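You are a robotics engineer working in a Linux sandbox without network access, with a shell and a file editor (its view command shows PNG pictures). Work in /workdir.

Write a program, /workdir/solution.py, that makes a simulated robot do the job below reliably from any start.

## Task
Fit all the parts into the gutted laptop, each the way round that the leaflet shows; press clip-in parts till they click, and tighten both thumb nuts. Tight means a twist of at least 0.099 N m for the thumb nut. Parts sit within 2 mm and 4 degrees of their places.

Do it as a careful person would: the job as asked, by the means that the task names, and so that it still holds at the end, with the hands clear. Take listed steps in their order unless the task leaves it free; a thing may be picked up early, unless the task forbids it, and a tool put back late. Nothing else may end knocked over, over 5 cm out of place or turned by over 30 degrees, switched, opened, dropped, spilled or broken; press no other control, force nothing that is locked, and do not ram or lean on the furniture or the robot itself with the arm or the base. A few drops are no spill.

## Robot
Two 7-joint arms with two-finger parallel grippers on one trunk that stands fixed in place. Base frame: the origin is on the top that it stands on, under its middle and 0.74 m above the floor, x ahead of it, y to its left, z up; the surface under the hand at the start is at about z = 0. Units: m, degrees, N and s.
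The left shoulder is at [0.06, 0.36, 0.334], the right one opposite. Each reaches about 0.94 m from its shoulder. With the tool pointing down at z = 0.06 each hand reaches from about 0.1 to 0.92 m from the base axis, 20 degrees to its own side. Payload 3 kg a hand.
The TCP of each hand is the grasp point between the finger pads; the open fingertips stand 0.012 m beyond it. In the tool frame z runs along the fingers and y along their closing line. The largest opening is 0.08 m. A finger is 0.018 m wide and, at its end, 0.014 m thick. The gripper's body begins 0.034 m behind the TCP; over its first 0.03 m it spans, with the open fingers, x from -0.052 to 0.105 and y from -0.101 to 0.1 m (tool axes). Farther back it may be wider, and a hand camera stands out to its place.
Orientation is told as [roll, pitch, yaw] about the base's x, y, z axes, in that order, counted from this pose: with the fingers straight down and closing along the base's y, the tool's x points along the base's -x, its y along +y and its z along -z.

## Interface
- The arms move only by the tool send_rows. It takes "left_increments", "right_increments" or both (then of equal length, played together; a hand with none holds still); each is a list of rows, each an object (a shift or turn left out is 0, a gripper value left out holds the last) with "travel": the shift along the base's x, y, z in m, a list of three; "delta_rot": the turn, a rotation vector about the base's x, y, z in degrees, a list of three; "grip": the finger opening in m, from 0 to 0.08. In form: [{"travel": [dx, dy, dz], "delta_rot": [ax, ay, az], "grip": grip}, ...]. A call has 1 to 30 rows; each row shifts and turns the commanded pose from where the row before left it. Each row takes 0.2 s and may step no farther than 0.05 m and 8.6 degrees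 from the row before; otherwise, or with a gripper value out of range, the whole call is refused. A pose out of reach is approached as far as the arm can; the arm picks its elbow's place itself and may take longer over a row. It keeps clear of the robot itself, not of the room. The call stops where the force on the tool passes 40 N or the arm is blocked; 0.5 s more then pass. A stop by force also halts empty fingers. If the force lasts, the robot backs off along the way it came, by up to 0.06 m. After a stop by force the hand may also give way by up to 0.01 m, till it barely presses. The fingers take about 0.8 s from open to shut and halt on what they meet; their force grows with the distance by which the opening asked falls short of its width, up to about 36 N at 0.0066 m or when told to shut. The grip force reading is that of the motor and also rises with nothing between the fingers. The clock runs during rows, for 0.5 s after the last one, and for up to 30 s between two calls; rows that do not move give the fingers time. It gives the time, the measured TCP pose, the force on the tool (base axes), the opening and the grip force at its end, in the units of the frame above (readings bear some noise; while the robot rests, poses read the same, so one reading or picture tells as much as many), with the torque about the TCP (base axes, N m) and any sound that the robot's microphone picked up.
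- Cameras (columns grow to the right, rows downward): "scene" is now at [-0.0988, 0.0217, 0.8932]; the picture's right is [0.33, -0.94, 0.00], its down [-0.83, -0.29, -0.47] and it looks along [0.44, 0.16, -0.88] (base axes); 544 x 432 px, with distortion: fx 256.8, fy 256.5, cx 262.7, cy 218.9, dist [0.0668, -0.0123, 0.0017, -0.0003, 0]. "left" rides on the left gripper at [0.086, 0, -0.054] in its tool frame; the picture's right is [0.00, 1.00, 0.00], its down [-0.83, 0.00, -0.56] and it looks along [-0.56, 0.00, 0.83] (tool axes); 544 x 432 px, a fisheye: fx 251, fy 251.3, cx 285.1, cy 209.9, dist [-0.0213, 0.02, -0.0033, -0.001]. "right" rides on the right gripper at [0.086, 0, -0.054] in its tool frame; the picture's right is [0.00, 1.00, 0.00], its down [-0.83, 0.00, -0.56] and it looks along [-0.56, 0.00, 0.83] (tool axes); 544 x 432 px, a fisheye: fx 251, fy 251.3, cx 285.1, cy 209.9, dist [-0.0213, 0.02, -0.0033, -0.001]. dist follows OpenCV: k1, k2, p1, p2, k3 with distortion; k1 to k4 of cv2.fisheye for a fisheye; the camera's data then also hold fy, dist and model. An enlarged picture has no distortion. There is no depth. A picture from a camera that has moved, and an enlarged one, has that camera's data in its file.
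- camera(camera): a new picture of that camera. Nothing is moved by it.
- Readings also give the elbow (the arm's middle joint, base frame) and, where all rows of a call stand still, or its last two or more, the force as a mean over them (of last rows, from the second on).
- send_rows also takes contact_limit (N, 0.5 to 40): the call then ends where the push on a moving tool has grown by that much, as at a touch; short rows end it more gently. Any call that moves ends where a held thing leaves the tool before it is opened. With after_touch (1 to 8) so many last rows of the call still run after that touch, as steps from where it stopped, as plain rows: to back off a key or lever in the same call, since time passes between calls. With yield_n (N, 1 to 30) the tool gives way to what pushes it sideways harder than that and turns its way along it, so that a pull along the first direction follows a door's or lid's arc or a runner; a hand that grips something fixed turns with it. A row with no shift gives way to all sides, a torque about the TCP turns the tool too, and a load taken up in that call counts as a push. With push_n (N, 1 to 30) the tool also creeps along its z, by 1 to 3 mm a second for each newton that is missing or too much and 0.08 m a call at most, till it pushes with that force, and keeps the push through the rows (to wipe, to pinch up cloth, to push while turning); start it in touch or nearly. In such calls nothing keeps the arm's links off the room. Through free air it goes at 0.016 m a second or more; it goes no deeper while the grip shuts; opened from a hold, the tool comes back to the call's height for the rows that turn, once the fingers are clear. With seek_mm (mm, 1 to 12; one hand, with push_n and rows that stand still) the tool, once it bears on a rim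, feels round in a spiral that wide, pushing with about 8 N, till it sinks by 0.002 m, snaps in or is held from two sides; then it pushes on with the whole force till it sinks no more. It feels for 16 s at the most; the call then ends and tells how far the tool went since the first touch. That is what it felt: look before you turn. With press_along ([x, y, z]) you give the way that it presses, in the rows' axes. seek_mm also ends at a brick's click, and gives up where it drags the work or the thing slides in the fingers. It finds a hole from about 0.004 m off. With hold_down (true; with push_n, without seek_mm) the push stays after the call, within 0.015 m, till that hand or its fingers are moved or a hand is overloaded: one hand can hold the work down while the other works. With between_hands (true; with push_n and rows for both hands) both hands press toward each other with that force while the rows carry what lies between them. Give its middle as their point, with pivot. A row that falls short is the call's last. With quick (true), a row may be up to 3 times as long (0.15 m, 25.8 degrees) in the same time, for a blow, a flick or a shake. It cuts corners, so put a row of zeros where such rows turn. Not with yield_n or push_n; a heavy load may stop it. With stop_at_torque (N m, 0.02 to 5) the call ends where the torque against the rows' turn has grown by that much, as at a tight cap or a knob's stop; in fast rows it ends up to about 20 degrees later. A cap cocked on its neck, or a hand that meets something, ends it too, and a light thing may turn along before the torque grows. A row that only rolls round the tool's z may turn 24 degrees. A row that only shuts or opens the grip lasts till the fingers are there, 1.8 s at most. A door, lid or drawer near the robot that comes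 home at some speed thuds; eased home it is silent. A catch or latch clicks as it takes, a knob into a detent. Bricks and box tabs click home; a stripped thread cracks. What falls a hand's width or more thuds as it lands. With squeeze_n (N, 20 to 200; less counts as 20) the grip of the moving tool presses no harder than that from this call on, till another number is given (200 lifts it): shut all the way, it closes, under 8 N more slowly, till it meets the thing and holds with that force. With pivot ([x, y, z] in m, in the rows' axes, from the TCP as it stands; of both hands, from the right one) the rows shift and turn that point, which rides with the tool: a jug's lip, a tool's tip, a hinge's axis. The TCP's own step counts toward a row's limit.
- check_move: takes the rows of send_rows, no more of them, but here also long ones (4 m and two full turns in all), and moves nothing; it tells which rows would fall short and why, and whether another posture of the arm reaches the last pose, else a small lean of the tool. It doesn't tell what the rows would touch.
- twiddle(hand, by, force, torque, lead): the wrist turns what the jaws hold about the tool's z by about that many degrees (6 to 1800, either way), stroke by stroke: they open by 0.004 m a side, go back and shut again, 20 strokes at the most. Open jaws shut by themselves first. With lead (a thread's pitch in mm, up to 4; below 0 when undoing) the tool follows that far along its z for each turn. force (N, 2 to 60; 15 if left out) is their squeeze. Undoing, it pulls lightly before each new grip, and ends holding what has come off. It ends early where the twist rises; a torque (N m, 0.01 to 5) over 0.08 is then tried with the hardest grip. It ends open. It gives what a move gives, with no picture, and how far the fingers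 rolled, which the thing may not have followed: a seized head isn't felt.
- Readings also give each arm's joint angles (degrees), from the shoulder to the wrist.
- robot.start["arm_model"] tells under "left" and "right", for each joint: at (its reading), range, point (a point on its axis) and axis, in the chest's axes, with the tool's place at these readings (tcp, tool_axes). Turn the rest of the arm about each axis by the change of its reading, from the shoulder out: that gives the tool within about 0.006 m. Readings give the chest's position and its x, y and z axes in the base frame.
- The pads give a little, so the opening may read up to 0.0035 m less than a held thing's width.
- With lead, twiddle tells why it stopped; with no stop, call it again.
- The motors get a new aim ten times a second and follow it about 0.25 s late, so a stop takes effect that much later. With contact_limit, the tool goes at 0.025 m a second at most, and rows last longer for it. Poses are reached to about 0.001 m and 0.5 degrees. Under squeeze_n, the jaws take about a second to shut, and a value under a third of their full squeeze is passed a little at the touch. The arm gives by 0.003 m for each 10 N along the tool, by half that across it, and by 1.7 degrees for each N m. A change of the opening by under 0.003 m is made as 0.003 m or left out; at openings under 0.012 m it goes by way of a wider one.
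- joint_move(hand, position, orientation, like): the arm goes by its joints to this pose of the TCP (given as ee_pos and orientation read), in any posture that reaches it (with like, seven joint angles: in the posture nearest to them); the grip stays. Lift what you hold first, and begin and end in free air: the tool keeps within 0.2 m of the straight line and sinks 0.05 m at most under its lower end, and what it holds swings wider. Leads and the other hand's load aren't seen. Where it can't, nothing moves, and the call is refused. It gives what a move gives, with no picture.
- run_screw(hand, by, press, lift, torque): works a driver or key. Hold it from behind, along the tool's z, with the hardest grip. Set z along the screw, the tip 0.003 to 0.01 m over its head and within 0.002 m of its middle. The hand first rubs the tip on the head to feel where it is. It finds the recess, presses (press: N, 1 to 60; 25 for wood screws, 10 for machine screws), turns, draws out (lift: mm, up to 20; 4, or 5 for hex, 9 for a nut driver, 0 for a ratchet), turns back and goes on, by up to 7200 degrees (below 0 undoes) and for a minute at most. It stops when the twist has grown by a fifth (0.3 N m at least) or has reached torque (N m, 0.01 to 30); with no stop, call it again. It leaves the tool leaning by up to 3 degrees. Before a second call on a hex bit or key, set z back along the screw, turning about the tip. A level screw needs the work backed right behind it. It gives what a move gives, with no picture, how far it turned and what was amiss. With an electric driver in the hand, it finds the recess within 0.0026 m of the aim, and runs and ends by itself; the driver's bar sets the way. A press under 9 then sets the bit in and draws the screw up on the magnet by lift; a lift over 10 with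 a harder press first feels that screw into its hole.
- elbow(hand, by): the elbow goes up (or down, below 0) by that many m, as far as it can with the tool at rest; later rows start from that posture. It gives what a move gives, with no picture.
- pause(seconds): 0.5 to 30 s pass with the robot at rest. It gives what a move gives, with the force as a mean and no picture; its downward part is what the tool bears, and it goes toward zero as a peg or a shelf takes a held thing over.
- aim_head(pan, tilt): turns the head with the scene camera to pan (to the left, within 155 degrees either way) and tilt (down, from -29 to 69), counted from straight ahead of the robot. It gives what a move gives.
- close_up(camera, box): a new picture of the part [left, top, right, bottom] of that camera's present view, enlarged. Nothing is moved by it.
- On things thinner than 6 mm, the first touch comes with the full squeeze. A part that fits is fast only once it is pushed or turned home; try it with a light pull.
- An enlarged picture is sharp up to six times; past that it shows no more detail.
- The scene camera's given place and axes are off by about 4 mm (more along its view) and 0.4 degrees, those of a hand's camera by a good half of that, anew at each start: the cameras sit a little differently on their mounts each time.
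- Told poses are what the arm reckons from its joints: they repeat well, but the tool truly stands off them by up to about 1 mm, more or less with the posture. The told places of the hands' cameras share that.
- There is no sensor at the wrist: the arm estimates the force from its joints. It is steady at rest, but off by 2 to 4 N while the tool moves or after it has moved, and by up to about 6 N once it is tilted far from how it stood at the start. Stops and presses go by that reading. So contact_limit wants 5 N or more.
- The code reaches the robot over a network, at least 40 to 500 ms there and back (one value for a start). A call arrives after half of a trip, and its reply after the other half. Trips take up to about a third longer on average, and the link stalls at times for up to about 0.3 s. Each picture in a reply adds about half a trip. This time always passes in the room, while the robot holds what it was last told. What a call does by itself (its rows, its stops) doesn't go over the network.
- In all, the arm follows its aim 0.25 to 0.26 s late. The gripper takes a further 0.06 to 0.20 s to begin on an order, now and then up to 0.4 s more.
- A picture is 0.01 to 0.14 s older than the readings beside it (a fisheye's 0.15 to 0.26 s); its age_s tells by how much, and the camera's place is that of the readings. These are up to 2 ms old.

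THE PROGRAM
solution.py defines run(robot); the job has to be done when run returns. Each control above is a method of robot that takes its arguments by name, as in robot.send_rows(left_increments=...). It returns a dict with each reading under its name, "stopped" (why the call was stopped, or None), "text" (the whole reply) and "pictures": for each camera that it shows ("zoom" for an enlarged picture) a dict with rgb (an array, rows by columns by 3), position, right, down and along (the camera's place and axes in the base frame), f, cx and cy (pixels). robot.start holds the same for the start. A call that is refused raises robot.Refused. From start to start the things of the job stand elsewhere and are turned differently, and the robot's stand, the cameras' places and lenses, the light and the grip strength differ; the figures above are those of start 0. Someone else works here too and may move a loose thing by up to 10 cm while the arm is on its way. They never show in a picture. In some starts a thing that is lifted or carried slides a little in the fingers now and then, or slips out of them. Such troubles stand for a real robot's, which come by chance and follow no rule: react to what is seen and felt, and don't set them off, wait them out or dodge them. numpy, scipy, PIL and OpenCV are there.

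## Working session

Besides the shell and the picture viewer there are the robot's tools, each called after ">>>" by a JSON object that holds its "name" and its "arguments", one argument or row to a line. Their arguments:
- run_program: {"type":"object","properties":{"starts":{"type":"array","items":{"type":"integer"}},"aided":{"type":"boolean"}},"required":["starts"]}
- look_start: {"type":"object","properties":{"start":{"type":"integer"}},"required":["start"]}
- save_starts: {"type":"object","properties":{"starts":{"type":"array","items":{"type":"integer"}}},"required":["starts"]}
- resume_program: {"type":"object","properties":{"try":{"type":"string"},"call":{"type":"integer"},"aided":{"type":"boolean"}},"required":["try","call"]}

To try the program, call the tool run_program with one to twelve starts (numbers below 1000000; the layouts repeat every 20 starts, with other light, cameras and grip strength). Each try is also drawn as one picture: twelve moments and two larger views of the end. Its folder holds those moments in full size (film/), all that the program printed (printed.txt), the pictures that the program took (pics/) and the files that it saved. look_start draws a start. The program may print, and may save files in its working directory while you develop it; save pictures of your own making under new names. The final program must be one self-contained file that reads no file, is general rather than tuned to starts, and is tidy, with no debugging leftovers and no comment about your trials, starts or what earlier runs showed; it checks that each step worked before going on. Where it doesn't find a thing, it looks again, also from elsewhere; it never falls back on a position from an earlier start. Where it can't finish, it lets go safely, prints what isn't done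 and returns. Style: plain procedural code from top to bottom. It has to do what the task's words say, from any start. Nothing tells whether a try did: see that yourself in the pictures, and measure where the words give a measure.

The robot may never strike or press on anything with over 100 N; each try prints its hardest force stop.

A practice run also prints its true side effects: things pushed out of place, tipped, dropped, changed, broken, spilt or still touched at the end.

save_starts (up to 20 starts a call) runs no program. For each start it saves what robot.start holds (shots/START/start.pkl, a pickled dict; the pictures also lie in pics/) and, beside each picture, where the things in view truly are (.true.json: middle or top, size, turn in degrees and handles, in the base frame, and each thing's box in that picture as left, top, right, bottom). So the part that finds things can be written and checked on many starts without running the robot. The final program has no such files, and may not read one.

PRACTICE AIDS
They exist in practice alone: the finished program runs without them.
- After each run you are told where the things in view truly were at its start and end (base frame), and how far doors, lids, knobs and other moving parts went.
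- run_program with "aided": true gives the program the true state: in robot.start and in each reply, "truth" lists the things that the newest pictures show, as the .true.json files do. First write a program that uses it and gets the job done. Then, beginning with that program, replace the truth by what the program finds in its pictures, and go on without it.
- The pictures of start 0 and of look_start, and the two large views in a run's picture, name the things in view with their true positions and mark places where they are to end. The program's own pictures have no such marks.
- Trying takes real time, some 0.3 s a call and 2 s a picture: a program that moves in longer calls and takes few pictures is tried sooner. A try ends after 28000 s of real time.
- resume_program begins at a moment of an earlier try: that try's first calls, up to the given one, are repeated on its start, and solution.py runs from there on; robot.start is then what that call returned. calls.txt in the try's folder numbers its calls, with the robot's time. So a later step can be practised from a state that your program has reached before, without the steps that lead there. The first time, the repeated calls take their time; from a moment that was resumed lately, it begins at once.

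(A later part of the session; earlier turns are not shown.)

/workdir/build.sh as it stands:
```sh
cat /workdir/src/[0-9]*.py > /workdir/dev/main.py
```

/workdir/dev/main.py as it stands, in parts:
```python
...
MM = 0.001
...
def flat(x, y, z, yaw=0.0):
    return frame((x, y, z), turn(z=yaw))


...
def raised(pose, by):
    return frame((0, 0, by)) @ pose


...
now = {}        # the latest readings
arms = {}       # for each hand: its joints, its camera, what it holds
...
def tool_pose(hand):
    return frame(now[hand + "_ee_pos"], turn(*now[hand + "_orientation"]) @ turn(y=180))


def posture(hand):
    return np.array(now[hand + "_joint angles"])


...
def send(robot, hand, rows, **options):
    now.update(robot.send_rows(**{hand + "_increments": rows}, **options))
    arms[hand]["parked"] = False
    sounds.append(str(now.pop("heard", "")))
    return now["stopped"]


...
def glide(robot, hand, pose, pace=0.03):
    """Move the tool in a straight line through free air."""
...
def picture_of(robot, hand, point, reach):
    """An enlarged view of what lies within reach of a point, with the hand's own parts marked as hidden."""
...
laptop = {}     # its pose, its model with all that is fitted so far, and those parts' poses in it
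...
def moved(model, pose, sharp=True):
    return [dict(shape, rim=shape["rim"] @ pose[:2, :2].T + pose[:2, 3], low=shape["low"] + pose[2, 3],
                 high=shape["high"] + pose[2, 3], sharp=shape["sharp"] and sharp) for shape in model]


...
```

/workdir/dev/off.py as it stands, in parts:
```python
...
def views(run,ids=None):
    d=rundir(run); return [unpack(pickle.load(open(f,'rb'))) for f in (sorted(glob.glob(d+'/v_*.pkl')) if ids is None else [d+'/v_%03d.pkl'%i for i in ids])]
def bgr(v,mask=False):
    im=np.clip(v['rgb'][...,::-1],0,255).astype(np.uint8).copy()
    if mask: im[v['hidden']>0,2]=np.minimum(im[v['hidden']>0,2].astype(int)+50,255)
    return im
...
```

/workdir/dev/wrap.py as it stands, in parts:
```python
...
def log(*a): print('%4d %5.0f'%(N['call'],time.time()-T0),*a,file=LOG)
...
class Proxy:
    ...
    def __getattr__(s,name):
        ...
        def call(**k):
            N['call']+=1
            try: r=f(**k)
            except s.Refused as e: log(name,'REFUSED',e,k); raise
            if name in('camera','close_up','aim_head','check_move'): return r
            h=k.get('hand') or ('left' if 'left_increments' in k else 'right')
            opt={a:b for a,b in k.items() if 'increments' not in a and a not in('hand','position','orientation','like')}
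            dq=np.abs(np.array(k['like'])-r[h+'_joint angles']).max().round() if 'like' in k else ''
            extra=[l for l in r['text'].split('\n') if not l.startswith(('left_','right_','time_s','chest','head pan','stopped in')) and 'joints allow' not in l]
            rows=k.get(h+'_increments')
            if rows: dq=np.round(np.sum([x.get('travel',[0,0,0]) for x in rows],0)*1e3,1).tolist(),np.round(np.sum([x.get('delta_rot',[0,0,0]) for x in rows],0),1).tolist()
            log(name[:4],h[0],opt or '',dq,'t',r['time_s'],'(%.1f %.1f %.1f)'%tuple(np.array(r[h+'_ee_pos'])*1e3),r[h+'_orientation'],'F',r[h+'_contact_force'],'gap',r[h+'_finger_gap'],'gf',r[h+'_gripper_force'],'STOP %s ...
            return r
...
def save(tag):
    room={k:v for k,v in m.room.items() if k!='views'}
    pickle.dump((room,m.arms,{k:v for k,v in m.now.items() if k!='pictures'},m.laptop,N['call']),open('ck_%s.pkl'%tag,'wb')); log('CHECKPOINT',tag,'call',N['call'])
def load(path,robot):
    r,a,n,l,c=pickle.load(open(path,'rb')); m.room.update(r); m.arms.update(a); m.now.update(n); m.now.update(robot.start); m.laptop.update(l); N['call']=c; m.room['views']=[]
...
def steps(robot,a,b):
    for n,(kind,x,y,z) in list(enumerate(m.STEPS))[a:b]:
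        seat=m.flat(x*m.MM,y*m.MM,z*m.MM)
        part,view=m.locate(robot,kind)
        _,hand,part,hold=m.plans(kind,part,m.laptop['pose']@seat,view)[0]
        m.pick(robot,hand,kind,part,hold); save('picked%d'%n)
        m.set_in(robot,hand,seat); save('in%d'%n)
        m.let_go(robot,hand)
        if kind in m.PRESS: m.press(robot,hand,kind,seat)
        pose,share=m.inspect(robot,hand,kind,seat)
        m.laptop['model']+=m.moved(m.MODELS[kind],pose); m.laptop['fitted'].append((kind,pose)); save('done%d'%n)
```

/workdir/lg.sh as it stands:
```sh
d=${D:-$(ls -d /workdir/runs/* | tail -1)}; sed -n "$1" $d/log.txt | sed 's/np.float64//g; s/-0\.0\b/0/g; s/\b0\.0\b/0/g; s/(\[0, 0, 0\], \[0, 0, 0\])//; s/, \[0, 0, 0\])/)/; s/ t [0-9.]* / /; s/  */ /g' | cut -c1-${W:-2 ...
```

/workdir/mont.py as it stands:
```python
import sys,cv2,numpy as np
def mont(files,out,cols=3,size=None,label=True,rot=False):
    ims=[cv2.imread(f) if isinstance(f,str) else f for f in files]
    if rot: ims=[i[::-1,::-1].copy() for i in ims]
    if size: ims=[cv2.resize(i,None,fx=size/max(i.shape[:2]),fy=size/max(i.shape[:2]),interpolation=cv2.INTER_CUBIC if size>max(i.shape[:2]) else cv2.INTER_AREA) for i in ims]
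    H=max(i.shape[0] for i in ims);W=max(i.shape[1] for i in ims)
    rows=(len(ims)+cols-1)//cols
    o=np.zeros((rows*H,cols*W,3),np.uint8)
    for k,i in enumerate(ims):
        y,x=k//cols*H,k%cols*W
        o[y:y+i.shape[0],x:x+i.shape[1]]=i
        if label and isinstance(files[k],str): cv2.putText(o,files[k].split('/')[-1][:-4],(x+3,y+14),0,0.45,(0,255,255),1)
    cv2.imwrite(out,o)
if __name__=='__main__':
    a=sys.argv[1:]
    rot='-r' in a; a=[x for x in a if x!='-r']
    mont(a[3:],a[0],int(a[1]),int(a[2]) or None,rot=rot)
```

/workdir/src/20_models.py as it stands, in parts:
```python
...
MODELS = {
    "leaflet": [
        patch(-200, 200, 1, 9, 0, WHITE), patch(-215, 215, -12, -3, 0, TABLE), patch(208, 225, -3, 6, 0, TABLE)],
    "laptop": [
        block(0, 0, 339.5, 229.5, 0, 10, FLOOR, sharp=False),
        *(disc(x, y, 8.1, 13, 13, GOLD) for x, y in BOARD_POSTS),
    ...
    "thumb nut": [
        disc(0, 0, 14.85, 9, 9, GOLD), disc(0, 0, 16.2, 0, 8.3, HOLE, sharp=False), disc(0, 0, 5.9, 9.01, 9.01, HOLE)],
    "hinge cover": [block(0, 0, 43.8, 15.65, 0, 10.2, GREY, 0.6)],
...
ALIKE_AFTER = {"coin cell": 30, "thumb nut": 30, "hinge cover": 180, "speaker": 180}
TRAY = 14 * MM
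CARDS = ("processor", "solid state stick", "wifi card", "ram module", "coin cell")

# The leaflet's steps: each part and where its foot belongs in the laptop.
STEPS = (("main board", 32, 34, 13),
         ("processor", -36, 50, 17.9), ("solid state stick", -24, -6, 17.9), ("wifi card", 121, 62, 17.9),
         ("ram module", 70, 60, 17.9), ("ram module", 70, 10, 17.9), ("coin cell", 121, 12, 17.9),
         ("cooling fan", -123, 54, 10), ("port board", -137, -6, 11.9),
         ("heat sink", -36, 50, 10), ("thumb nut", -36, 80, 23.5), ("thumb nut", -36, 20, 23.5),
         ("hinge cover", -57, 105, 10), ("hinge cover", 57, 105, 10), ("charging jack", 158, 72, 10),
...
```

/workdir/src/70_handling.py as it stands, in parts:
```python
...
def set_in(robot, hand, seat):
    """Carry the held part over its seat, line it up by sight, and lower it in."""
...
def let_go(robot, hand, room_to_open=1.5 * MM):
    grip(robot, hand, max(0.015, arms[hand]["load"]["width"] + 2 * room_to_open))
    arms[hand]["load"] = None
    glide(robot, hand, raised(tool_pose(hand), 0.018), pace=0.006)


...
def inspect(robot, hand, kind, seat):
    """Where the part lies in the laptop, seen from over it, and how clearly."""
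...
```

View /workdir/pics/a.png

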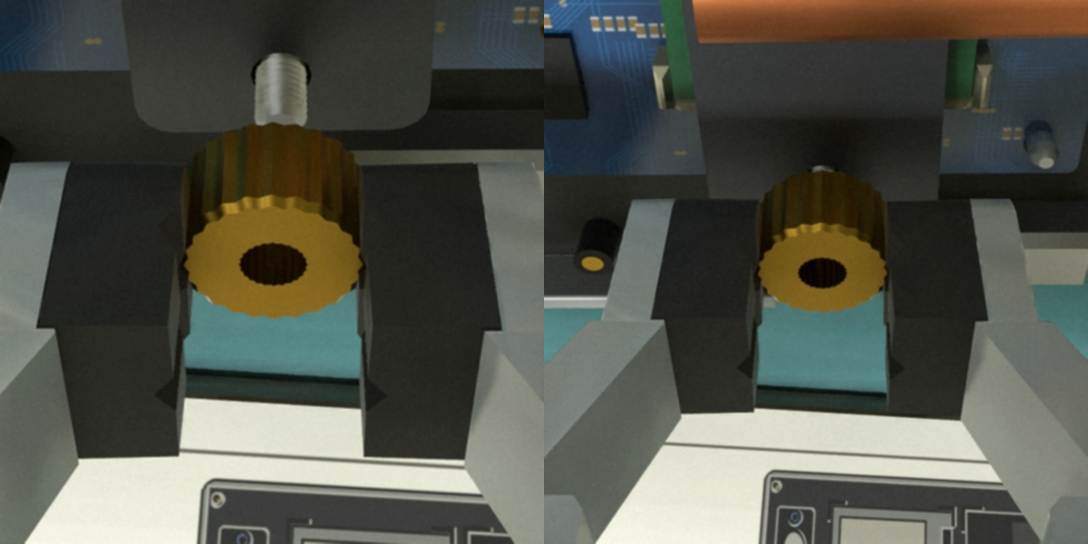

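```bash
cd /workdir; sed -i 's/disc(0, 0, 14.85, 9, 9, GOLD)/disc(0, 0, 15, 9, 9, GOLD)/' src/20_models.py; sh build.sh; tail -4 runs/034_start0/calls.txt; cat > solution.py <<'E'
import sys; sys.path.insert(0,'/workdir/dev')
from wrap import *
def run(robot):
    robot=Proxy(robot); load('/workdir/runs/034_start0/ck_on10.pkl',robot); hand='left'
    m.send(robot,hand,[{'travel':[0,0,0.001]}]*3+[{}]*2)
    for k in range(6):
        m.send(robot,hand,[{'delta_rot':[0,0,-10]}]*3+[{}]*2); log(m.now['left_wrist_torque'],m.posture(hand))
    for k in range(3):
        r=robot.twiddle(hand=hand,by=360,lead=0.8,torque=0.13); m.now.update(r); print(r['text']); log(m.now['left_wrist_torque'],m.posture(hand))
        m.picture_of(robot,hand,m.tool_pose(hand)[:3,3]-(0,0,0.012),0.03)
E
```

```text
805 1241.2 s send_rows
806 1242.5 s send_rows
807 1243.9 s send_rows
808 1244.2 s close_up
```

>>> {"name": "resume_program", "arguments": {
  "try": "034_start0",
  "call": 805
}}

```text
start 0: the program ran to its end; ended at 1337 s after 13 calls; force stops 0; side effects: none; picture: runs/035_start0/film.png
truly, at the start (base frame, m): gutted laptop middle [0.338, 0.308, 0.009], turned -85.0 degrees; main board middle [0.189, 0.72, 0.018], turned 116.0 degrees; heat sink middle [0.376, 0.605, 0.009], turned -77.0 degrees; cooling fan middle [0.371, 0.789, 0.005], turned -166.0 degrees; port board middle [0.431, -0.2, 0.005], turned 54.0 degrees; laptop speaker middle [0.427, -0.115, 0.005], turned -104.0 degrees; laptop speaker middle [0.459, -0.012, 0.005], turned -17.0 degrees; processor middle [0.27, -0.03, 0.015], turned -93.0 degrees; ram module middle [0.267, 0.044, 0.016], turned -93.0 degrees; ram module middle [0.329, 0.041, 0.016], turned -93.0 degrees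; solid state stick middle [0.327, -0.057, 0.016], turned -93.0 degrees; wifi card middle [0.267, -0.09, 0.016], turned -93.0 degrees; coin cell middle [0.319, -0.129, 0.016], turned -93.0 degrees; thumb nut middle [0.195, -0.165, 0.005], turned 28.0 degrees; charging jack middle [0.451, 0.104, 0.006], turned 8.0 degrees; hinge cover middle [0.127, 0.151, 0.005], turned -150.0 degrees
truly, at the end (base frame, m): gutted laptop middle [0.339, 0.308, 0.009], turned -85.0 degrees; main board middle [0.375, 0.279, 0.022], turned -85.0 degrees; heat sink middle [0.389, 0.399, 0.019], turned -85.0 degrees; cooling fan middle [0.382, 0.435, 0.015], turned -85.0 degrees; port board middle [0.322, 0.444, 0.017], turned -85.0 degrees; laptop speaker middle [0.427, -0.115, 0.005], turned -104.0 degrees; laptop speaker middle [0.459, -0.012, 0.005], turned -17.0 degrees; processor middle [0.385, 0.348, 0.019], turned -86.0 degrees; ram module middle [0.354, 0.239, 0.02], turned -85.0 degrees; ram module middle [0.404, 0.243, 0.02], turned -85.0 degrees; solid state stick middle [0.331, 0.331, 0.02], turned -85.0 degrees; wifi card middle [0.41, 0.192, 0.02], turned -86.0 degrees; coin cell middle [0.36, 0.188, 0.02], turned -101.0 degrees; thumb nut middle [0.415, 0.35, 0.03], turned -139.0 degrees; charging jack middle [0.451, 0.104, 0.006], turned 8.0 degrees; hinge cover middle [0.127, 0.151, 0.005], turned -150.0 degrees
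contact_force: [2.0, 0.4, -2.7]
left_mean force: [2.04, 0.41, -2.61]
left_wrist_torque: [0.18, 0.39, 0.14]
left_finger_gap: 0.0248
left_gripper_force: 0.0
left_joint angles: [-39.6, 16.3, 29.2, 158.5, -50.0, 10.2, -137.5]
left_elbow: [0.2069, 0.4291, 0.617]
right_ee_pos: [0.1735, -0.6706, 0.4001]
right_orientation: [0.1, 0.0, -69.9]
right_contact_force: [-2.1, -1.4, -1.8]
right_mean force: [-2.11, -1.37, -1.7]
right_wrist_torque: [0.06, -0.09, 0.17]
right_finger_gap: 0.0596
right_gripper_force: 0.0
right_joint angles: [-68.6, -41.9, -1.1, 146.6, -0.7, 75.4, 0.7]
right_elbow: [0.0042, -0.2212, 0.6238]
chest position: [0.0001, 0.0, 0.334]
chest axes: [[1.0, 0.0, 0.0], [0.0, 1.0, 0.0], [0.0, 0.0, 1.0]]
head pan, tilt: [0.0, 62.0]
fingers rolled: 360.0
strokes: 3
time_s: 1308.4
left_ee_pos: [0.4146, 0.3507, 0.0423]
left_orientation: [-0.2, 1.0, -175.7]
left_contact_force: [2.2, 0.5, -1.9]
left_mean force: [2.18, 0.39, -1.82]
left_wrist_torque: [0.02, 0.34, 0.12]
left_finger_gap: 0.0248
left_gripper_force: 0.0
left_joint angles: [-38.5, 16.5, 27.8, 158.4, -52.9, 9.6, -135.0]
left_elbow: [0.2088, 0.4291, 0.6161]
right_ee_pos: [0.1735, -0.6705, 0.4001]
right_orientation: [0.1, 0.0, -69.9]
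right_contact_force: [-2.1, -1.4, -1.5]
right_mean force: [-2.09, -1.36, -1.62]
right_wrist_torque: [0.07, -0.08, 0.16]
right_finger_gap: 0.0596
right_gripper_force: 0.1
right_joint angles: [-68.6, -41.9, -1.2, 146.6, -0.7, 75.4, 0.7]
right_elbow: [0.0042, -0.2212, 0.6238]
chest position: [0.0001, 0.0, 0.334]
chest axes: [[1.0, 0.0, 0.0], [0.0, 1.0, 0.0], [0.0, 0.0, 1.0]]
head pan, tilt: [0.0, 62.0]
fingers rolled: 360.0
strokes: 3
time_s: 1336.8
left_ee_pos: [0.415, 0.3506, 0.0418]
left_orientation: [-0.3, 1.2, -175.8]
left_contact_force: [2.1, 1.7, -0.4]
left_mean force: [2.09, 1.8, -0.36]
left_wrist_torque: [0.05, 0.28, 0.16]
left_finger_gap: 0.0248
left_gripper_force: 0.1
left_joint angles: [-37.9, 16.6, 27.2, 158.3, -53.8, 9.4, -134.3]
left_elbow: [0.21, 0.4291, 0.6161]
right_ee_pos: [0.1735, -0.6706, 0.4001]
right_orientation: [0.1, 0.0, -69.9]
right_contact_force: [-2.1, -1.3, -1.4]
right_mean force: [-2.06, -1.25, -1.54]
right_wrist_torque: [0.05, -0.07, 0.16]
right_finger_gap: 0.0596
right_gripper_force: 0.0
right_joint angles: [-68.5, -41.9, -1.2, 146.6, -0.7, 75.4, 0.7]
right_elbow: [0.0042, -0.2212, 0.6238]
chest position: [0.0001, 0.0, 0.334]
chest axes: [[1.0, 0.0, 0.0], [0.0, 1.0, 0.0], [0.0, 0.0, 1.0]]
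head pan, tilt: [0.0, 62.0]
fingers rolled: 360.0
strokes: 3
```

```bash
cd /workdir; W=260 sh lg.sh '1,$p' | cut -c1-230; python - <<'E'
import sys; sys.path.insert(0,'dev')
from off import *
V=views('035_start0')
cv2.imwrite('pics/a.png',cv2.resize(np.hstack([bgr(v) for v in V]),None,fx=.7,fy=.7))
E
```

```text
 809 17 send l ([0, 0, 3.0]) (415.4 350.4 44.9) [0.1, 0.3, 4.2] F [0.3, 2.5, 3.8] gap 0.0148 gf 36.0 
 810 19 send l ([0, 0, 0], [0, 0, -30]) (415.6 350.5 44.8) [0.2, 0.4, -25.4] F [0.8, 2.9, 3.3] gap 0.0148 gf 35.4 
 810 19 [-0.14, 0.32, 0.23] [ -3.3 12.2 2.8 161.9 -8.2 6.3 -17.8]
 811 20 send l ([0, 0, 0], [0, 0, -30]) (415.7 350.8 44.8) [0.2, 0.4, -55.5] F [0.1, 5.9, 2.5] gap 0.0148 gf 36.0 
 811 20 [0.09, 0.16, 0.24] [ -9.7 12.5 7. 161.5 -17.9 6.4 -40.7]
 812 21 send l ([0, 0, 0], [0, 0, -30]) (415.9 350.9 44.7) [0.3, 0.5, -85.5] F [2.9, 4.7, 2.0] gap 0.0148 gf 36.1 
 812 21 [0.02, 0.28, 0.24] [-16.4 13. 11.4 161. -27. 6.8 -63.9]
 813 22 send l ([0, 0, 0], [0, 0, -30]) (416.0 351.2 44.5) [0.2, 0.8, -115.6] F [2.7, 5.7, 1.4] gap 0.0148 gf 35.9 
 813 22 [0.07, 0.21, 0.14] [-23. 13.6 16.1 160.3 -35.5 7.3 -87.7]
 814 24 send l ([0, 0, 0], [0, 0, -30]) (415.7 351.0 44.3) [0.1, 0.7, -145.5] F [4.6, 5.3, 1.7] gap 0.0148 gf 35.8 
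 814 24 [0.05, 0.35, 0.09] [ -30.2 14.5 21.6 159.6 -42.3 8.3 -112.7]
 815 25 send l ([0, 0, 0], [0, 0, -30]) (415.8 350.8 44.4) [-0.1, 0.7, -175.4] F [2.5, 4.9, -0.5] gap 0.0148 gf 36.2 
 815 25 [-0.06, 0.29, 0.33] [ -37.2 15.6 27.4 158.9 -48. 9.6 -138.6]
 816 36 twid l {'by': 360, 'lead': 0.8, 'torque': 0.13} (415.4 350.6 43.5) [0, 0.5, -175.7] F [2.0, 0.4, -2.7] gap 0.0248 gf 0 fingers rolled: 360.0 / strokes: 3
 816 36 [0.18, 0.39, 0.14] [ -39.6 16.3 29.2 158.5 -50. 10.2 -137.5]
 817 37 picture 0 left [0.415 0.351 0.032] 0.03
 818 50 twid l {'by': 360, 'lead': 0.8, 'torque': 0.13} (414.6 350.7 42.3) [-0.2, 1.0, -175.7] F [2.2, 0.5, -1.9] gap 0.0248 gf 0 fingers rolled: 360.0 / strokes: 3
 818 50 [0.02, 0.34, 0.12] [ -38.5 16.5 27.8 158.4 -52.9 9.6 -135. ]
 819 50 picture 1 left [0.415 0.351 0.03 ] 0.03
 820 64 twid l {'by': 360, 'lead': 0.8, 'torque': 0.13} (415.0 350.6 41.8) [-0.3, 1.2, -175.8] F [2.1, 1.7, -0.4] gap 0.0248 gf 0.1 fingers rolled: 360.0 / strokes: 3
 820 64 [0.05, 0.28, 0.16] [ -37.9 16.6 27.2 158.3 -53.8 9.4 -134.3]
 821 64 picture 2 left [0.415 0.351 0.03 ] 0.03
```

View /workdir/pics/a.png

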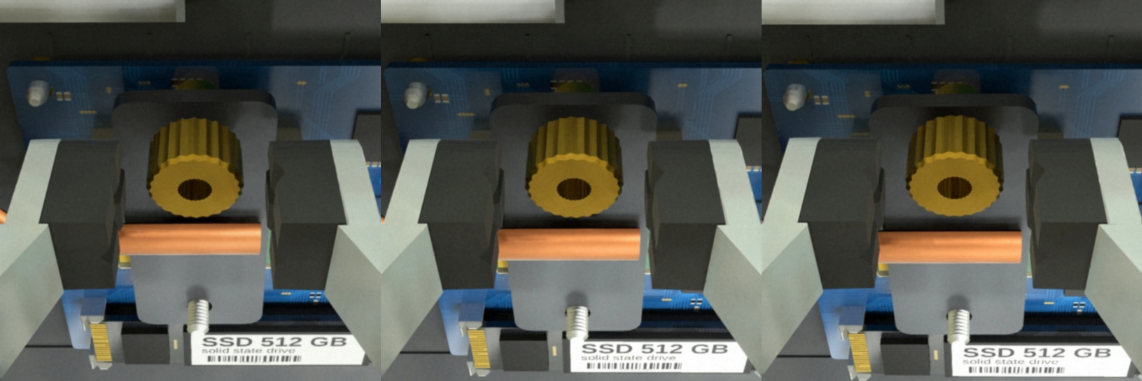

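```bash
cd /workdir; tail -2 runs/035_start0/calls.txt; cat > solution.py <<'E'
import sys; sys.path.insert(0,'/workdir/dev')
from wrap import *
def run(robot):
    robot=Proxy(robot); load('/workdir/runs/034_start0/ck_on10.pkl',robot); hand='left'
    for k in range(3):
        r=robot.twiddle(hand=hand,by=1080,lead=0.8,torque=0.13); m.now.update(r); log(m.now['left_wrist_torque'],m.posture(hand),[k for k in r if not k.startswith(('left','right'))])
        m.picture_of(robot,hand,m.tool_pose(hand)[:3,3]-(0,0,0.012),0.03)
        if k and r['fingers rolled']<300: break
E
```

```text
817 1336.8 s twiddle
818 1337.0 s close_up
```

>>> {"name": "resume_program", "arguments": {
  "try": "035_start0",
  "call": 817
}}

```text
start 0: the program ran to its end; ended at 1450 s after 4 calls; force stops 0; side effects: none; picture: runs/036_start0/film.png
truly, at the start (base frame, m): gutted laptop middle [0.338, 0.308, 0.009], turned -85.0 degrees; main board middle [0.189, 0.72, 0.018], turned 116.0 degrees; heat sink middle [0.376, 0.605, 0.009], turned -77.0 degrees; cooling fan middle [0.371, 0.789, 0.005], turned -166.0 degrees; port board middle [0.431, -0.2, 0.005], turned 54.0 degrees; laptop speaker middle [0.427, -0.115, 0.005], turned -104.0 degrees; laptop speaker middle [0.459, -0.012, 0.005], turned -17.0 degrees; processor middle [0.27, -0.03, 0.015], turned -93.0 degrees; ram module middle [0.267, 0.044, 0.016], turned -93.0 degrees; ram module middle [0.329, 0.041, 0.016], turned -93.0 degrees; solid state stick middle [0.327, -0.057, 0.016], turned -93.0 degrees; wifi card middle [0.267, -0.09, 0.016], turned -93.0 degrees; coin cell middle [0.319, -0.129, 0.016], turned -93.0 degrees; thumb nut middle [0.195, -0.165, 0.005], turned 28.0 degrees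; charging jack middle [0.451, 0.104, 0.006], turned 8.0 degrees; hinge cover middle [0.127, 0.151, 0.005], turned -150.0 degrees
truly, at the end (base frame, m): gutted laptop middle [0.339, 0.308, 0.009], turned -85.0 degrees; main board middle [0.375, 0.279, 0.022], turned -85.0 degrees; heat sink middle [0.39, 0.399, 0.019], turned -85.0 degrees; cooling fan middle [0.382, 0.435, 0.015], turned -85.0 degrees; port board middle [0.321, 0.444, 0.017], turned -85.0 degrees; laptop speaker middle [0.427, -0.115, 0.005], turned -104.0 degrees; laptop speaker middle [0.459, -0.012, 0.005], turned -17.0 degrees; processor middle [0.385, 0.348, 0.019], turned -86.0 degrees; ram module middle [0.354, 0.239, 0.02], turned -85.0 degrees; ram module middle [0.404, 0.243, 0.02], turned -85.0 degrees; solid state stick middle [0.33, 0.331, 0.02], turned -85.0 degrees; wifi card middle [0.41, 0.192, 0.02], turned -86.0 degrees; coin cell middle [0.36, 0.188, 0.02], turned -101.0 degrees; thumb nut middle [0.415, 0.35, 0.028], turned 27.0 degrees; charging jack middle [0.451, 0.104, 0.006], turned 8.0 degrees; hinge cover middle [0.127, 0.151, 0.005], turned -150.0 degrees
```

```bash
cd /workdir; W=600 sh lg.sh '1,$p' ; cat runs/036_start0/printed.txt | tail -5; ls runs/036_start0; python - <<'E'
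import sys; sys.path.insert(0,'dev')
from off import *
V=views('036_start0')
cv2.imwrite('pics/a.png',cv2.resize(np.hstack([bgr(v) for v in V]),None,fx=.7,fy=.7))
E
```

```text
 809 85 twid l {'by': 1080, 'lead': 0.8, 'torque': 0.13} (415.3 350.6 40.9) [-1.4, -0.2, 109.9] F [1.2, 2.2, -3.0] gap 0.0448 gf 0.1 fingers rolled: 970.0 / strokes: 6
 809 85 [-0.06, 0.31, -0.01] [ -51.3 20.1 38.7 156.5 -64.7 14.2 -200.7] ['stopped', 'text', 'time_s', 'chest position', 'chest axes', 'head pan, tilt', 'fingers rolled', 'strokes', 'pictures']
 810 86 picture 0 left [0.415 0.351 0.029] 0.03
 811 111 twid l {'by': 1080, 'lead': 0.8, 'torque': 0.13} (415.2 349.7 40.8) [0.7, 0.3, -80.7] F [1.0, 1.3, -1.8] gap 0.0248 gf 0.1 STOP the twist at the wrist rose to the torque asked for fingers rolled: 182.0 / strokes: 5 / stopped: the twist at the wrist rose to the torque asked for
 811 111 [0.05, 0.26, 0.19] [-17.2 14. 11.2 160.7 -31.8 5.7 -55.4] ['stopped', 'text', 'time_s', 'chest position', 'chest axes', 'head pan, tilt', 'fingers rolled', 'strokes', 'pictures']
 812 112 picture 1 left [0.415 0.35 0.029] 0.03
calls.txt
film
film.png
log.txt
pics
printed.txt
solution.py
v_000.pkl
v_001.pkl
```

View /workdir/pics/a.png

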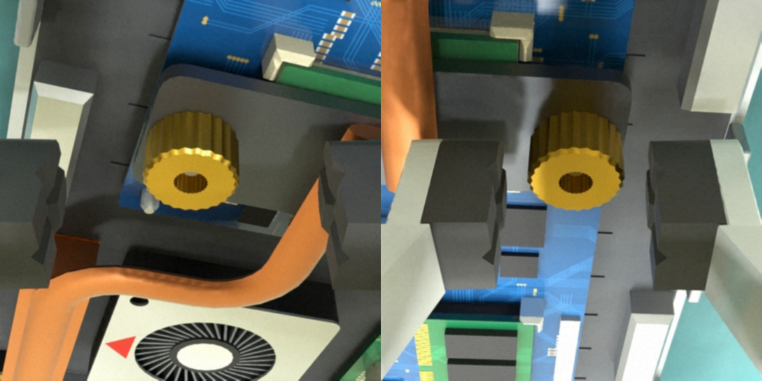

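```bash
cd /workdir; tail -2 runs/036_start0/calls.txt; cat > solution.py <<'E'
import sys; sys.path.insert(0,'/workdir/dev')
from wrap import *
def run(robot):
    robot=Proxy(robot); load('/workdir/runs/034_start0/ck_on10.pkl',robot); hand='left'
    def nut():
        r=robot.camera(camera=hand); log([(t['centre'],t['yaw']) for t in r['truth'] if 'nut' in t['name']] if isinstance(r['truth'],list) else r['truth'])
    nut()
    for tq in (0.13,0.13,0.16,0.2,0.25,0.3,0.4):
        r=robot.twiddle(hand=hand,by=180,lead=0.8,torque=tq); m.now.update(r); nut()
        if 'crack' in r['text']: break
E
```

```text
820 1449.7 s twiddle
821 1450.0 s close_up
```

>>> {"name": "resume_program", "arguments": {
  "try": "036_start0",
  "call": 820,
  "aided": true
}}

```text
start 0: the program ran to its end; ended at 1577 s after 15 calls; force stops 0; side effects: none; picture: runs/037_start0/film.png
truly, at the start (base frame, m): gutted laptop middle [0.338, 0.308, 0.009], turned -85.0 degrees; main board middle [0.189, 0.72, 0.018], turned 116.0 degrees; heat sink middle [0.376, 0.605, 0.009], turned -77.0 degrees; cooling fan middle [0.371, 0.789, 0.005], turned -166.0 degrees; port board middle [0.431, -0.2, 0.005], turned 54.0 degrees; laptop speaker middle [0.427, -0.115, 0.005], turned -104.0 degrees; laptop speaker middle [0.459, -0.012, 0.005], turned -17.0 degrees; processor middle [0.27, -0.03, 0.015], turned -93.0 degrees; ram module middle [0.267, 0.044, 0.016], turned -93.0 degrees; ram module middle [0.329, 0.041, 0.016], turned -93.0 degrees; solid state stick middle [0.327, -0.057, 0.016], turned -93.0 degrees; wifi card middle [0.267, -0.09, 0.016], turned -93.0 degrees; coin cell middle [0.319, -0.129, 0.016], turned -93.0 degrees; thumb nut middle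 [0.195, -0.165, 0.005], turned 28.0 degrees; charging jack middle [0.451, 0.104, 0.006], turned 8.0 degrees; hinge cover middle [0.127, 0.151, 0.005], turned -150.0 degrees
truly, at the end (base frame, m): gutted laptop middle [0.339, 0.308, 0.009], turned -85.0 degrees; main board middle [0.375, 0.279, 0.022], turned -86.0 degrees; heat sink middle [0.391, 0.399, 0.019], turned -86.0 degrees; cooling fan middle [0.382, 0.435, 0.015], turned -85.0 degrees; port board middle [0.321, 0.444, 0.017], turned -85.0 degrees; laptop speaker middle [0.427, -0.115, 0.005], turned -104.0 degrees; laptop speaker middle [0.459, -0.012, 0.005], turned -17.0 degrees; processor middle [0.386, 0.348, 0.019], turned -86.0 degrees; ram module middle [0.354, 0.239, 0.02], turned -86.0 degrees; ram module middle [0.404, 0.243, 0.02], turned -86.0 degrees; solid state stick middle [0.331, 0.332, 0.02], turned -86.0 degrees; wifi card middle [0.41, 0.192, 0.02], turned -86.0 degrees; coin cell middle [0.36, 0.189, 0.02], turned -102.0 degrees; thumb nut middle [0.416, 0.35, 0.028], turned 18.0 degrees; hinge cover middle [0.127, 0.151, 0.005], turned -150.0 degrees; hinge cover middle [0.505, 0.058, 0.005], turned -15.0 degrees
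```

```bash
cd /workdir; W=260 sh lg.sh '1,$p' | sed 's/ \/ stopped.*//'
```

```text
 809 78 [([0.415, 0.35, 0.028], 27.0)]
 810 87 twid l {'by': 180, 'lead': 0.8, 'torque': 0.13} (415.4 349.1 40.5) [0.7, 0.1, -83.9] F [1.6, 0.5, -0.9] gap 0.0248 gf 0.1 STOP the twist at the wrist rose to the torque asked for fingers rolled: 45.0 / strokes: 2
 811 88 [([0.415, 0.35, 0.028], 24.0)]
 812 96 twid l {'by': 180, 'lead': 0.8, 'torque': 0.13} (415.5 348.7 40.3) [0.4, 0, -86.2] F [1.1, 1.6, -1.2] gap 0.0248 gf 0.1 STOP the twist at the wrist rose to the torque asked for fingers rolled: 45.0 / strokes: 2
 813 97 [([0.415, 0.35, 0.028], 23.0)]
 814 108 twid l {'by': 180, 'lead': 0.8, 'torque': 0.16} (415.2 350.9 40.2) [0.4, 0.1, -86.3] F [2.5, 1.3, -1.1] gap 0.0248 gf 0 fingers rolled: 180.0 / strokes: 3
 815 109 [([0.415, 0.35, 0.028], 22.0)]
 816 120 twid l {'by': 180, 'lead': 0.8, 'torque': 0.2} (415.1 350.8 40.1) [0.2, -0.2, -86.2] F [2.1, 1.9, 0.1] gap 0.0248 gf 0.1 fingers rolled: 180.0 / strokes: 3
 817 121 [([0.415, 0.35, 0.028], 20.0)]
 818 133 twid l {'by': 180, 'lead': 0.8, 'torque': 0.25} (415.7 349.9 40.0) [0.2, -0.4, -86.4] F [1.7, 2.1, -2.2] gap 0.0248 gf 0 fingers rolled: 180.0 / strokes: 3
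 819 134 [([0.416, 0.35, 0.028], 19.0)]
 820 144 twid l {'by': 180, 'lead': 0.8, 'torque': 0.3} (415.7 350.3 40.0) [0.2, -0.4, -86.5] F [1.4, 1.0, -2.9] gap 0.0248 gf 0 fingers rolled: 180.0 / strokes: 3
 821 144 [([0.416, 0.35, 0.028], 19.0)]
 822 154 twid l {'by': 180, 'lead': 0.8, 'torque': 0.4} (415.6 350.6 40.1) [0, -0.2, -86.5] F [1.1, 0.8, -2.5] gap 0.0248 gf 0.1 fingers rolled: 180.0 / strokes: 3
 823 154 [([0.416, 0.35, 0.028], 18.0)]
```

```bash
cd /workdir; cat >> src/70_handling.py <<'E'
def screw_down(robot, hand, left):
    """Run the held nut down its stud, of which so much is left, and tighten it; tell whether the twist was reached."""
    send(robot, hand, [{"travel": [0, 0, 1.5 * MM]}, {}])
    send(robot, hand, [{"delta_rot": [0, 0, -10]}] * 9)
    arms[hand]["load"], to_go = None, 360 * (left / PITCH + 2)
    while to_go > 0 and not now["stopped"]:
        now.update(robot.twiddle(hand=hand, by=float(np.clip(to_go, 120, 720)), lead=PITCH / MM, torque=TIGHT))
        to_go -= max(now["fingers rolled"], 120)
    reached = "torque" in str(now["stopped"])
    now.update(robot.twiddle(hand=hand, by=120, lead=PITCH / MM, torque=1.25 * TIGHT))
    glide(robot, hand, raised(tool_pose(hand), 0.018), pace=0.006)
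    return reached


E
python - <<'E'
p='/workdir/src/20_models.py'; s=open(p).read()
s=s.replace('TRAY = 14 * MM\n','TRAY = 14 * MM\nPITCH, TIGHT = 0.8 * MM, 0.125        # the studs\' thread, and the twist to tighten to (N m)\n')
open(p,'w').write(s)
p='/workdir/dev/wrap.py'; s=open(p).read()
s=s.replace('''        m.set_in(robot,hand,seat); save('in%d'%n)
        m.let_go(robot,hand)
''','''        if kind=='thumb nut':
            left=m.set_in(robot,hand,m.raised(seat,0.003))+0.003; save('in%d'%n); log('<screw',m.screw_down(robot,hand,left))
        else:
            m.set_in(robot,hand,seat); save('in%d'%n)
            m.let_go(robot,hand)
''')
s=s.replace("log(name,'REFUSED',e,k); raise","log(name,'REFUSED',e); N['call']-=1; raise")
open(p,'w').write(s)
E
sh build.sh; cat > solution.py <<'E'
import sys; sys.path.insert(0,'/workdir/dev')
from wrap import *
def run(robot):
    robot=Proxy(robot); load('/workdir/runs/034_start0/ck_on10.pkl',robot); hand='left'; N['call']=820
    m.arms[hand]['load']=None; m.glide(robot,hand,m.raised(m.tool_pose(hand),0.018),pace=0.006)
    kind,x,y,z=m.STEPS[10]; seat=m.flat(x*m.MM,y*m.MM,z*m.MM)
    pose,share=m.inspect(robot,hand,kind,seat)
    m.laptop['model']+=m.moved(m.MODELS[kind],pose); m.laptop['fitted'].append((kind,pose)); save('done10')
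    try: steps(robot,11,19)
    except Exception: traceback.print_exc()
E
```

```text
(no output)
```

>>> {"name": "resume_program", "arguments": {
  "try": "036_start0",
  "call": 820
}}

```text
start 0: the program ran to its end; ended at 2197 s after 382 calls; force stops 1, the hardest at 40 N; side effects: lap battery is still touched; picture: runs/038_start0/film.png
truly, at the start (base frame, m): gutted laptop middle [0.338, 0.308, 0.009], turned -85.0 degrees; main board middle [0.189, 0.72, 0.018], turned 116.0 degrees; heat sink middle [0.376, 0.605, 0.009], turned -77.0 degrees; cooling fan middle [0.371, 0.789, 0.005], turned -166.0 degrees; port board middle [0.431, -0.2, 0.005], turned 54.0 degrees; laptop speaker middle [0.427, -0.115, 0.005], turned -104.0 degrees; laptop speaker middle [0.459, -0.012, 0.005], turned -17.0 degrees; processor middle [0.27, -0.03, 0.015], turned -93.0 degrees; ram module middle [0.267, 0.044, 0.016], turned -93.0 degrees; ram module middle [0.329, 0.041, 0.016], turned -93.0 degrees; solid state stick middle [0.327, -0.057, 0.016], turned -93.0 degrees; wifi card middle [0.267, -0.09, 0.016], turned -93.0 degrees; coin cell middle [0.319, -0.129, 0.016], turned -93.0 degrees; thumb nut middle [0.195, -0.165, 0.005], turned 28.0 degrees; charging jack middle [0.451, 0.104, 0.006], turned 8.0 degrees; hinge cover middle [0.127, 0.151, 0.005], turned -150.0 degrees
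truly, at the end (base frame, m): gutted laptop middle [0.338, 0.308, 0.009], turned -85.0 degrees; main board middle [0.374, 0.279, 0.022], turned -85.0 degrees; heat sink middle [0.389, 0.399, 0.019], turned -85.0 degrees; cooling fan middle [0.382, 0.435, 0.015], turned -85.0 degrees; port board middle [0.321, 0.445, 0.017], turned -85.0 degrees; laptop speaker middle [0.427, -0.115, 0.005], turned -104.0 degrees; laptop speaker middle [0.459, -0.012, 0.005], turned -17.0 degrees; processor middle [0.385, 0.348, 0.019], turned -86.0 degrees; ram module middle [0.354, 0.239, 0.02], turned -85.0 degrees; ram module middle [0.403, 0.243, 0.02], turned -85.0 degrees; solid state stick middle [0.33, 0.332, 0.02], turned -85.0 degrees; wifi card middle [0.409, 0.193, 0.02], turned -86.0 degrees; coin cell middle [0.36, 0.189, 0.02], turned -101.0 degrees; thumb nut middle [0.415, 0.351, 0.028], turned 27.0 degrees; thumb nut middle [0.355, 0.346, 0.028], turned -25.0 degrees; charging jack middle [0.422, 0.156, 0.016], turned -85.0 degrees
Traceback (most recent call last):
  File "solution.py", line 9, in run
    try: steps(robot,11,19)
         ~~~~~^^^^^^^^^^^^^
  File "/workdir/dev/wrap.py", line 75, in steps
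    m.set_in(robot,hand,seat); save('in%d'%n)
    ~~~~~~~~^^^^^^^^^^^^^^^^^
  File "/workdir/dev/wrap.py", line 45, in g
    try: r=f(*a,**k)
           ~^^^^^^^^
  File "/workdir/dev/main.py", line 1129, in set_in
    go(robot, hand, [at_height(aim(0), CRUISE)])
    ~~^^^^^^^^^^^^^^^^^^^^^^^^^^^^^^^^^^^^^^^^^^
  File "/workdir/dev/main.py", line 535, in go
    return travel(robot, hand, poses)
  File "/workdir/dev/main.py", line 520, in travel
    raise Trouble(f"the {hand} hand has no clear way to its aim")
main.Trouble: the right hand has no clear way to its aim
```

```bash
cd /workdir; W=200 sh lg.sh '/ <\|heard\|STOP\|REFUSED\|CHECKPOINT done\|twid/p' | sed 's/ \/ stopped.*//'
```

```text
 826 105 <inspect 3.1s ('(-0.23 -0.16 -0.23 | 0.05 0.04 -0.50)', (0.8837675301013169))
 826 105 CHECKPOINT done10 call 826
 828 107 <locate 1.7s ('thumb nut', '(184.14 -55.14 0.09 | -0.00 -0.00 -92.07)')
 828 107 <plans 0.1s [((1.1), 'right', -92, '(-0.00 -0.00 16.90 | 180.00 0.00 -90.00)'), ((1.1), 'right', -92, '(0.00 0.00 16.90 | 180.00 0.00 90.00)')]
 850 121 <pick 13.9s (-0.50 0.17 -0.98 | -0.19 -0.16 -0.16)
 872 142 <set_in 21.2s 0.0020838276702806746
 875 180 twid r {'by': 720.0, 'lead': 0.8, 'torque': 0.125} (355.4 345.8 43.0) [0.4, 0, 116.8] F [0.7, 0.1, -2.3] gap 0.0248 gf 0 fingers rolled: 720.0 / strokes: 6
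 876 212 twid r {'by': 720.0, 'lead': 0.8, 'torque': 0.125} (356.4 345.6 41.5) [0.9, 0.2, 116.1] F [0.6, -1.0, -1.6] gap 0.0248 gf 0.2 fingers rolled: 720.0 / strokes: 6
 877 247 twid r {'by': 720.0, 'lead': 0.8, 'torque': 0.125} (356.0 345.8 40.3) [0.4, 1.3, 47.3] F [0.8, -1.4, -1.2] gap 0.0248 gf 0 STOP the twist at the wrist rose to the torque asked for fingers rol
 878 261 twid r {'by': 120, 'lead': 0.8, 'torque': 0.15625} (355.8 345.7 40.3) [0.5, 1.2, 47.5] F [1.3, 0.7, -1.8] gap 0.0248 gf 0 fingers rolled: 120.0 / strokes: 3
 879 262 <screw True
 884 265 <inspect 2.8s ('(-0.64 0.45 0.02 | -0.04 -0.03 -0.09)', (0.996563849625764))
 884 265 CHECKPOINT done11 call 884
 890 270 <locate 5.0s ('hinge cover', '(505.14 57.69 -5.51 | -2.80 -4.27 -14.46)')
 890 270 <plans 0.0s [((0.4), 'left', -15, '(-0.00 6.50 18.40 | 180.00 0.00 -90.00)'), ((0.6), 'left', 165, '(-0.00 6.50 18.40 | 180.00 0.00 -90.00)')]
 909 280 <pick 10.6s (0.97 -0.22 -0.10 | 0.18 -10.98 0.53)
 929 298 <set_in 17.6s 0.006724345573078776
 948 316 <press 14.9s 0.0018586249790613282
 953 319 <inspect 2.7s ('(-0.42 -0.31 1.32 | -0.99 -0.11 -0.03)', (0.8976234766279607))
 953 319 CHECKPOINT done12 call 953
 958 323 <locate 4.0s ('hinge cover', '(127.86 153.01 -5.36 | -0.89 3.59 -150.31)')
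 958 323 <plans 0.1s [((1.1), 'right', 30, '(-0.00 6.50 18.40 | 180.00 0.00 -90.00)')]
 979 334 <pick 10.9s (0.36 0.05 -0.33 | -0.13 0.15 0.14)
1000 353 <set_in 19.2s 0.006294400577362022
1020 371 send r ([0.6, 0.1, -1.6]) (459.2 259.9 29.5) [0.2, 10.1, 4.7] F [-0.6, -1.0, 2.6] gap 0 gf 0.1 STOP stopped in row 4 (right hand): the force on the tool passed its limit at 40 N (the readings
1022 373 <press 18.2s -0.003254414288122974
1027 376 <inspect 2.6s ('(0.19 0.80 0.10 | 0.37 0.00 0.57)', (0.5505044162538015))
1027 376 CHECKPOINT done13 call 1027
1033 381 <locate 5.2s ('charging jack', '(451.82 103.98 -2.36 | -3.69 -5.96 8.12)')
1033 381 <plans 0.0s [((0.5), 'left', 8, '(-2.00 0.00 17.20 | 180.00 0.00 180.00)'), ((1.0), 'left', 8, '(-2.00 -0.00 17.20 | 180.00 0.00 -0.00)')]
1052 391 <pick 10.3s (-0.37 -0.59 0.09 | -1.13 -3.69 0.40)
1073 408 <set_in 16.9s 0.003055874149965356
1085 418 send l ([0, 0.1, -1.6]) (423.0 155.2 34.1) [-1.1, 3.3, -85.7] F [-3.5, 0.4, 16.9] gap 0 gf 26.7 heard: snap / stops so far: 1, the hardest at 40 N
1087 420 <press 10.5s -0.00014760727683730407
1092 422 <inspect 2.5s ('(0.27 0.23 0.50 | 0.05 -0.34 0.00)', (0.9437785872145196))
1092 422 CHECKPOINT done14 call 1092
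1094 424 <locate 1.2s ('hard disk', '(643.74 36.76 0.16 | 0.01 0.05 142.57)')
1094 424 <plans 0.1s [((1.2), 'right', 143, '(0.00 -0.00 15.70 | 180.00 0.00 -0.00)'), ((3.6), 'left', 143, '(0.00 -0.00 15.70 | 180.00 0.00 -0.00)')]
1119 436 <pick 12.8s (-0.57 0.10 -0.87 | -0.09 -0.09 0.15)
1145 459 <set_in 22.3s 0.0004014323049597625
1162 473 send r ([-0.3, -0.6, -1.6]) (276.0 218.5 30.5) [-0.2, -0.1, 94.4] F [-1.9, -4.2, 22.1] gap 0 gf 27.6 heard: snap / stops so far: 1, the hardest at 40 N
1164 475 <press 14.0s -0.0014599630672104472
1170 478 <inspect 3.2s ('(-0.34 -0.24 -0.82 | 0.30 0.48 0.19)', (0.7310938879630939))
1170 478 CHECKPOINT done15 call 1170
1179 483 <locate 5.2s ('battery', '(582.99 145.75 2.33 | -2.40 2.09 14.33)')
1179 483 <plans 0.1s [((1.9), 'right', 14, '(0.00 -0.00 15.70 | 180.00 0.00 -0.00)'), ((1.9), 'right', 14, '(-0.00 0.00 15.70 | 180.00 0.00 180.00)')]
1202 497 <pick 13.8s (-0.23 -0.42 0.05 | -0.08 -0.19 -0.03)
1202 497 <set_in TROUBLE the right hand has no clear way to its aim
```

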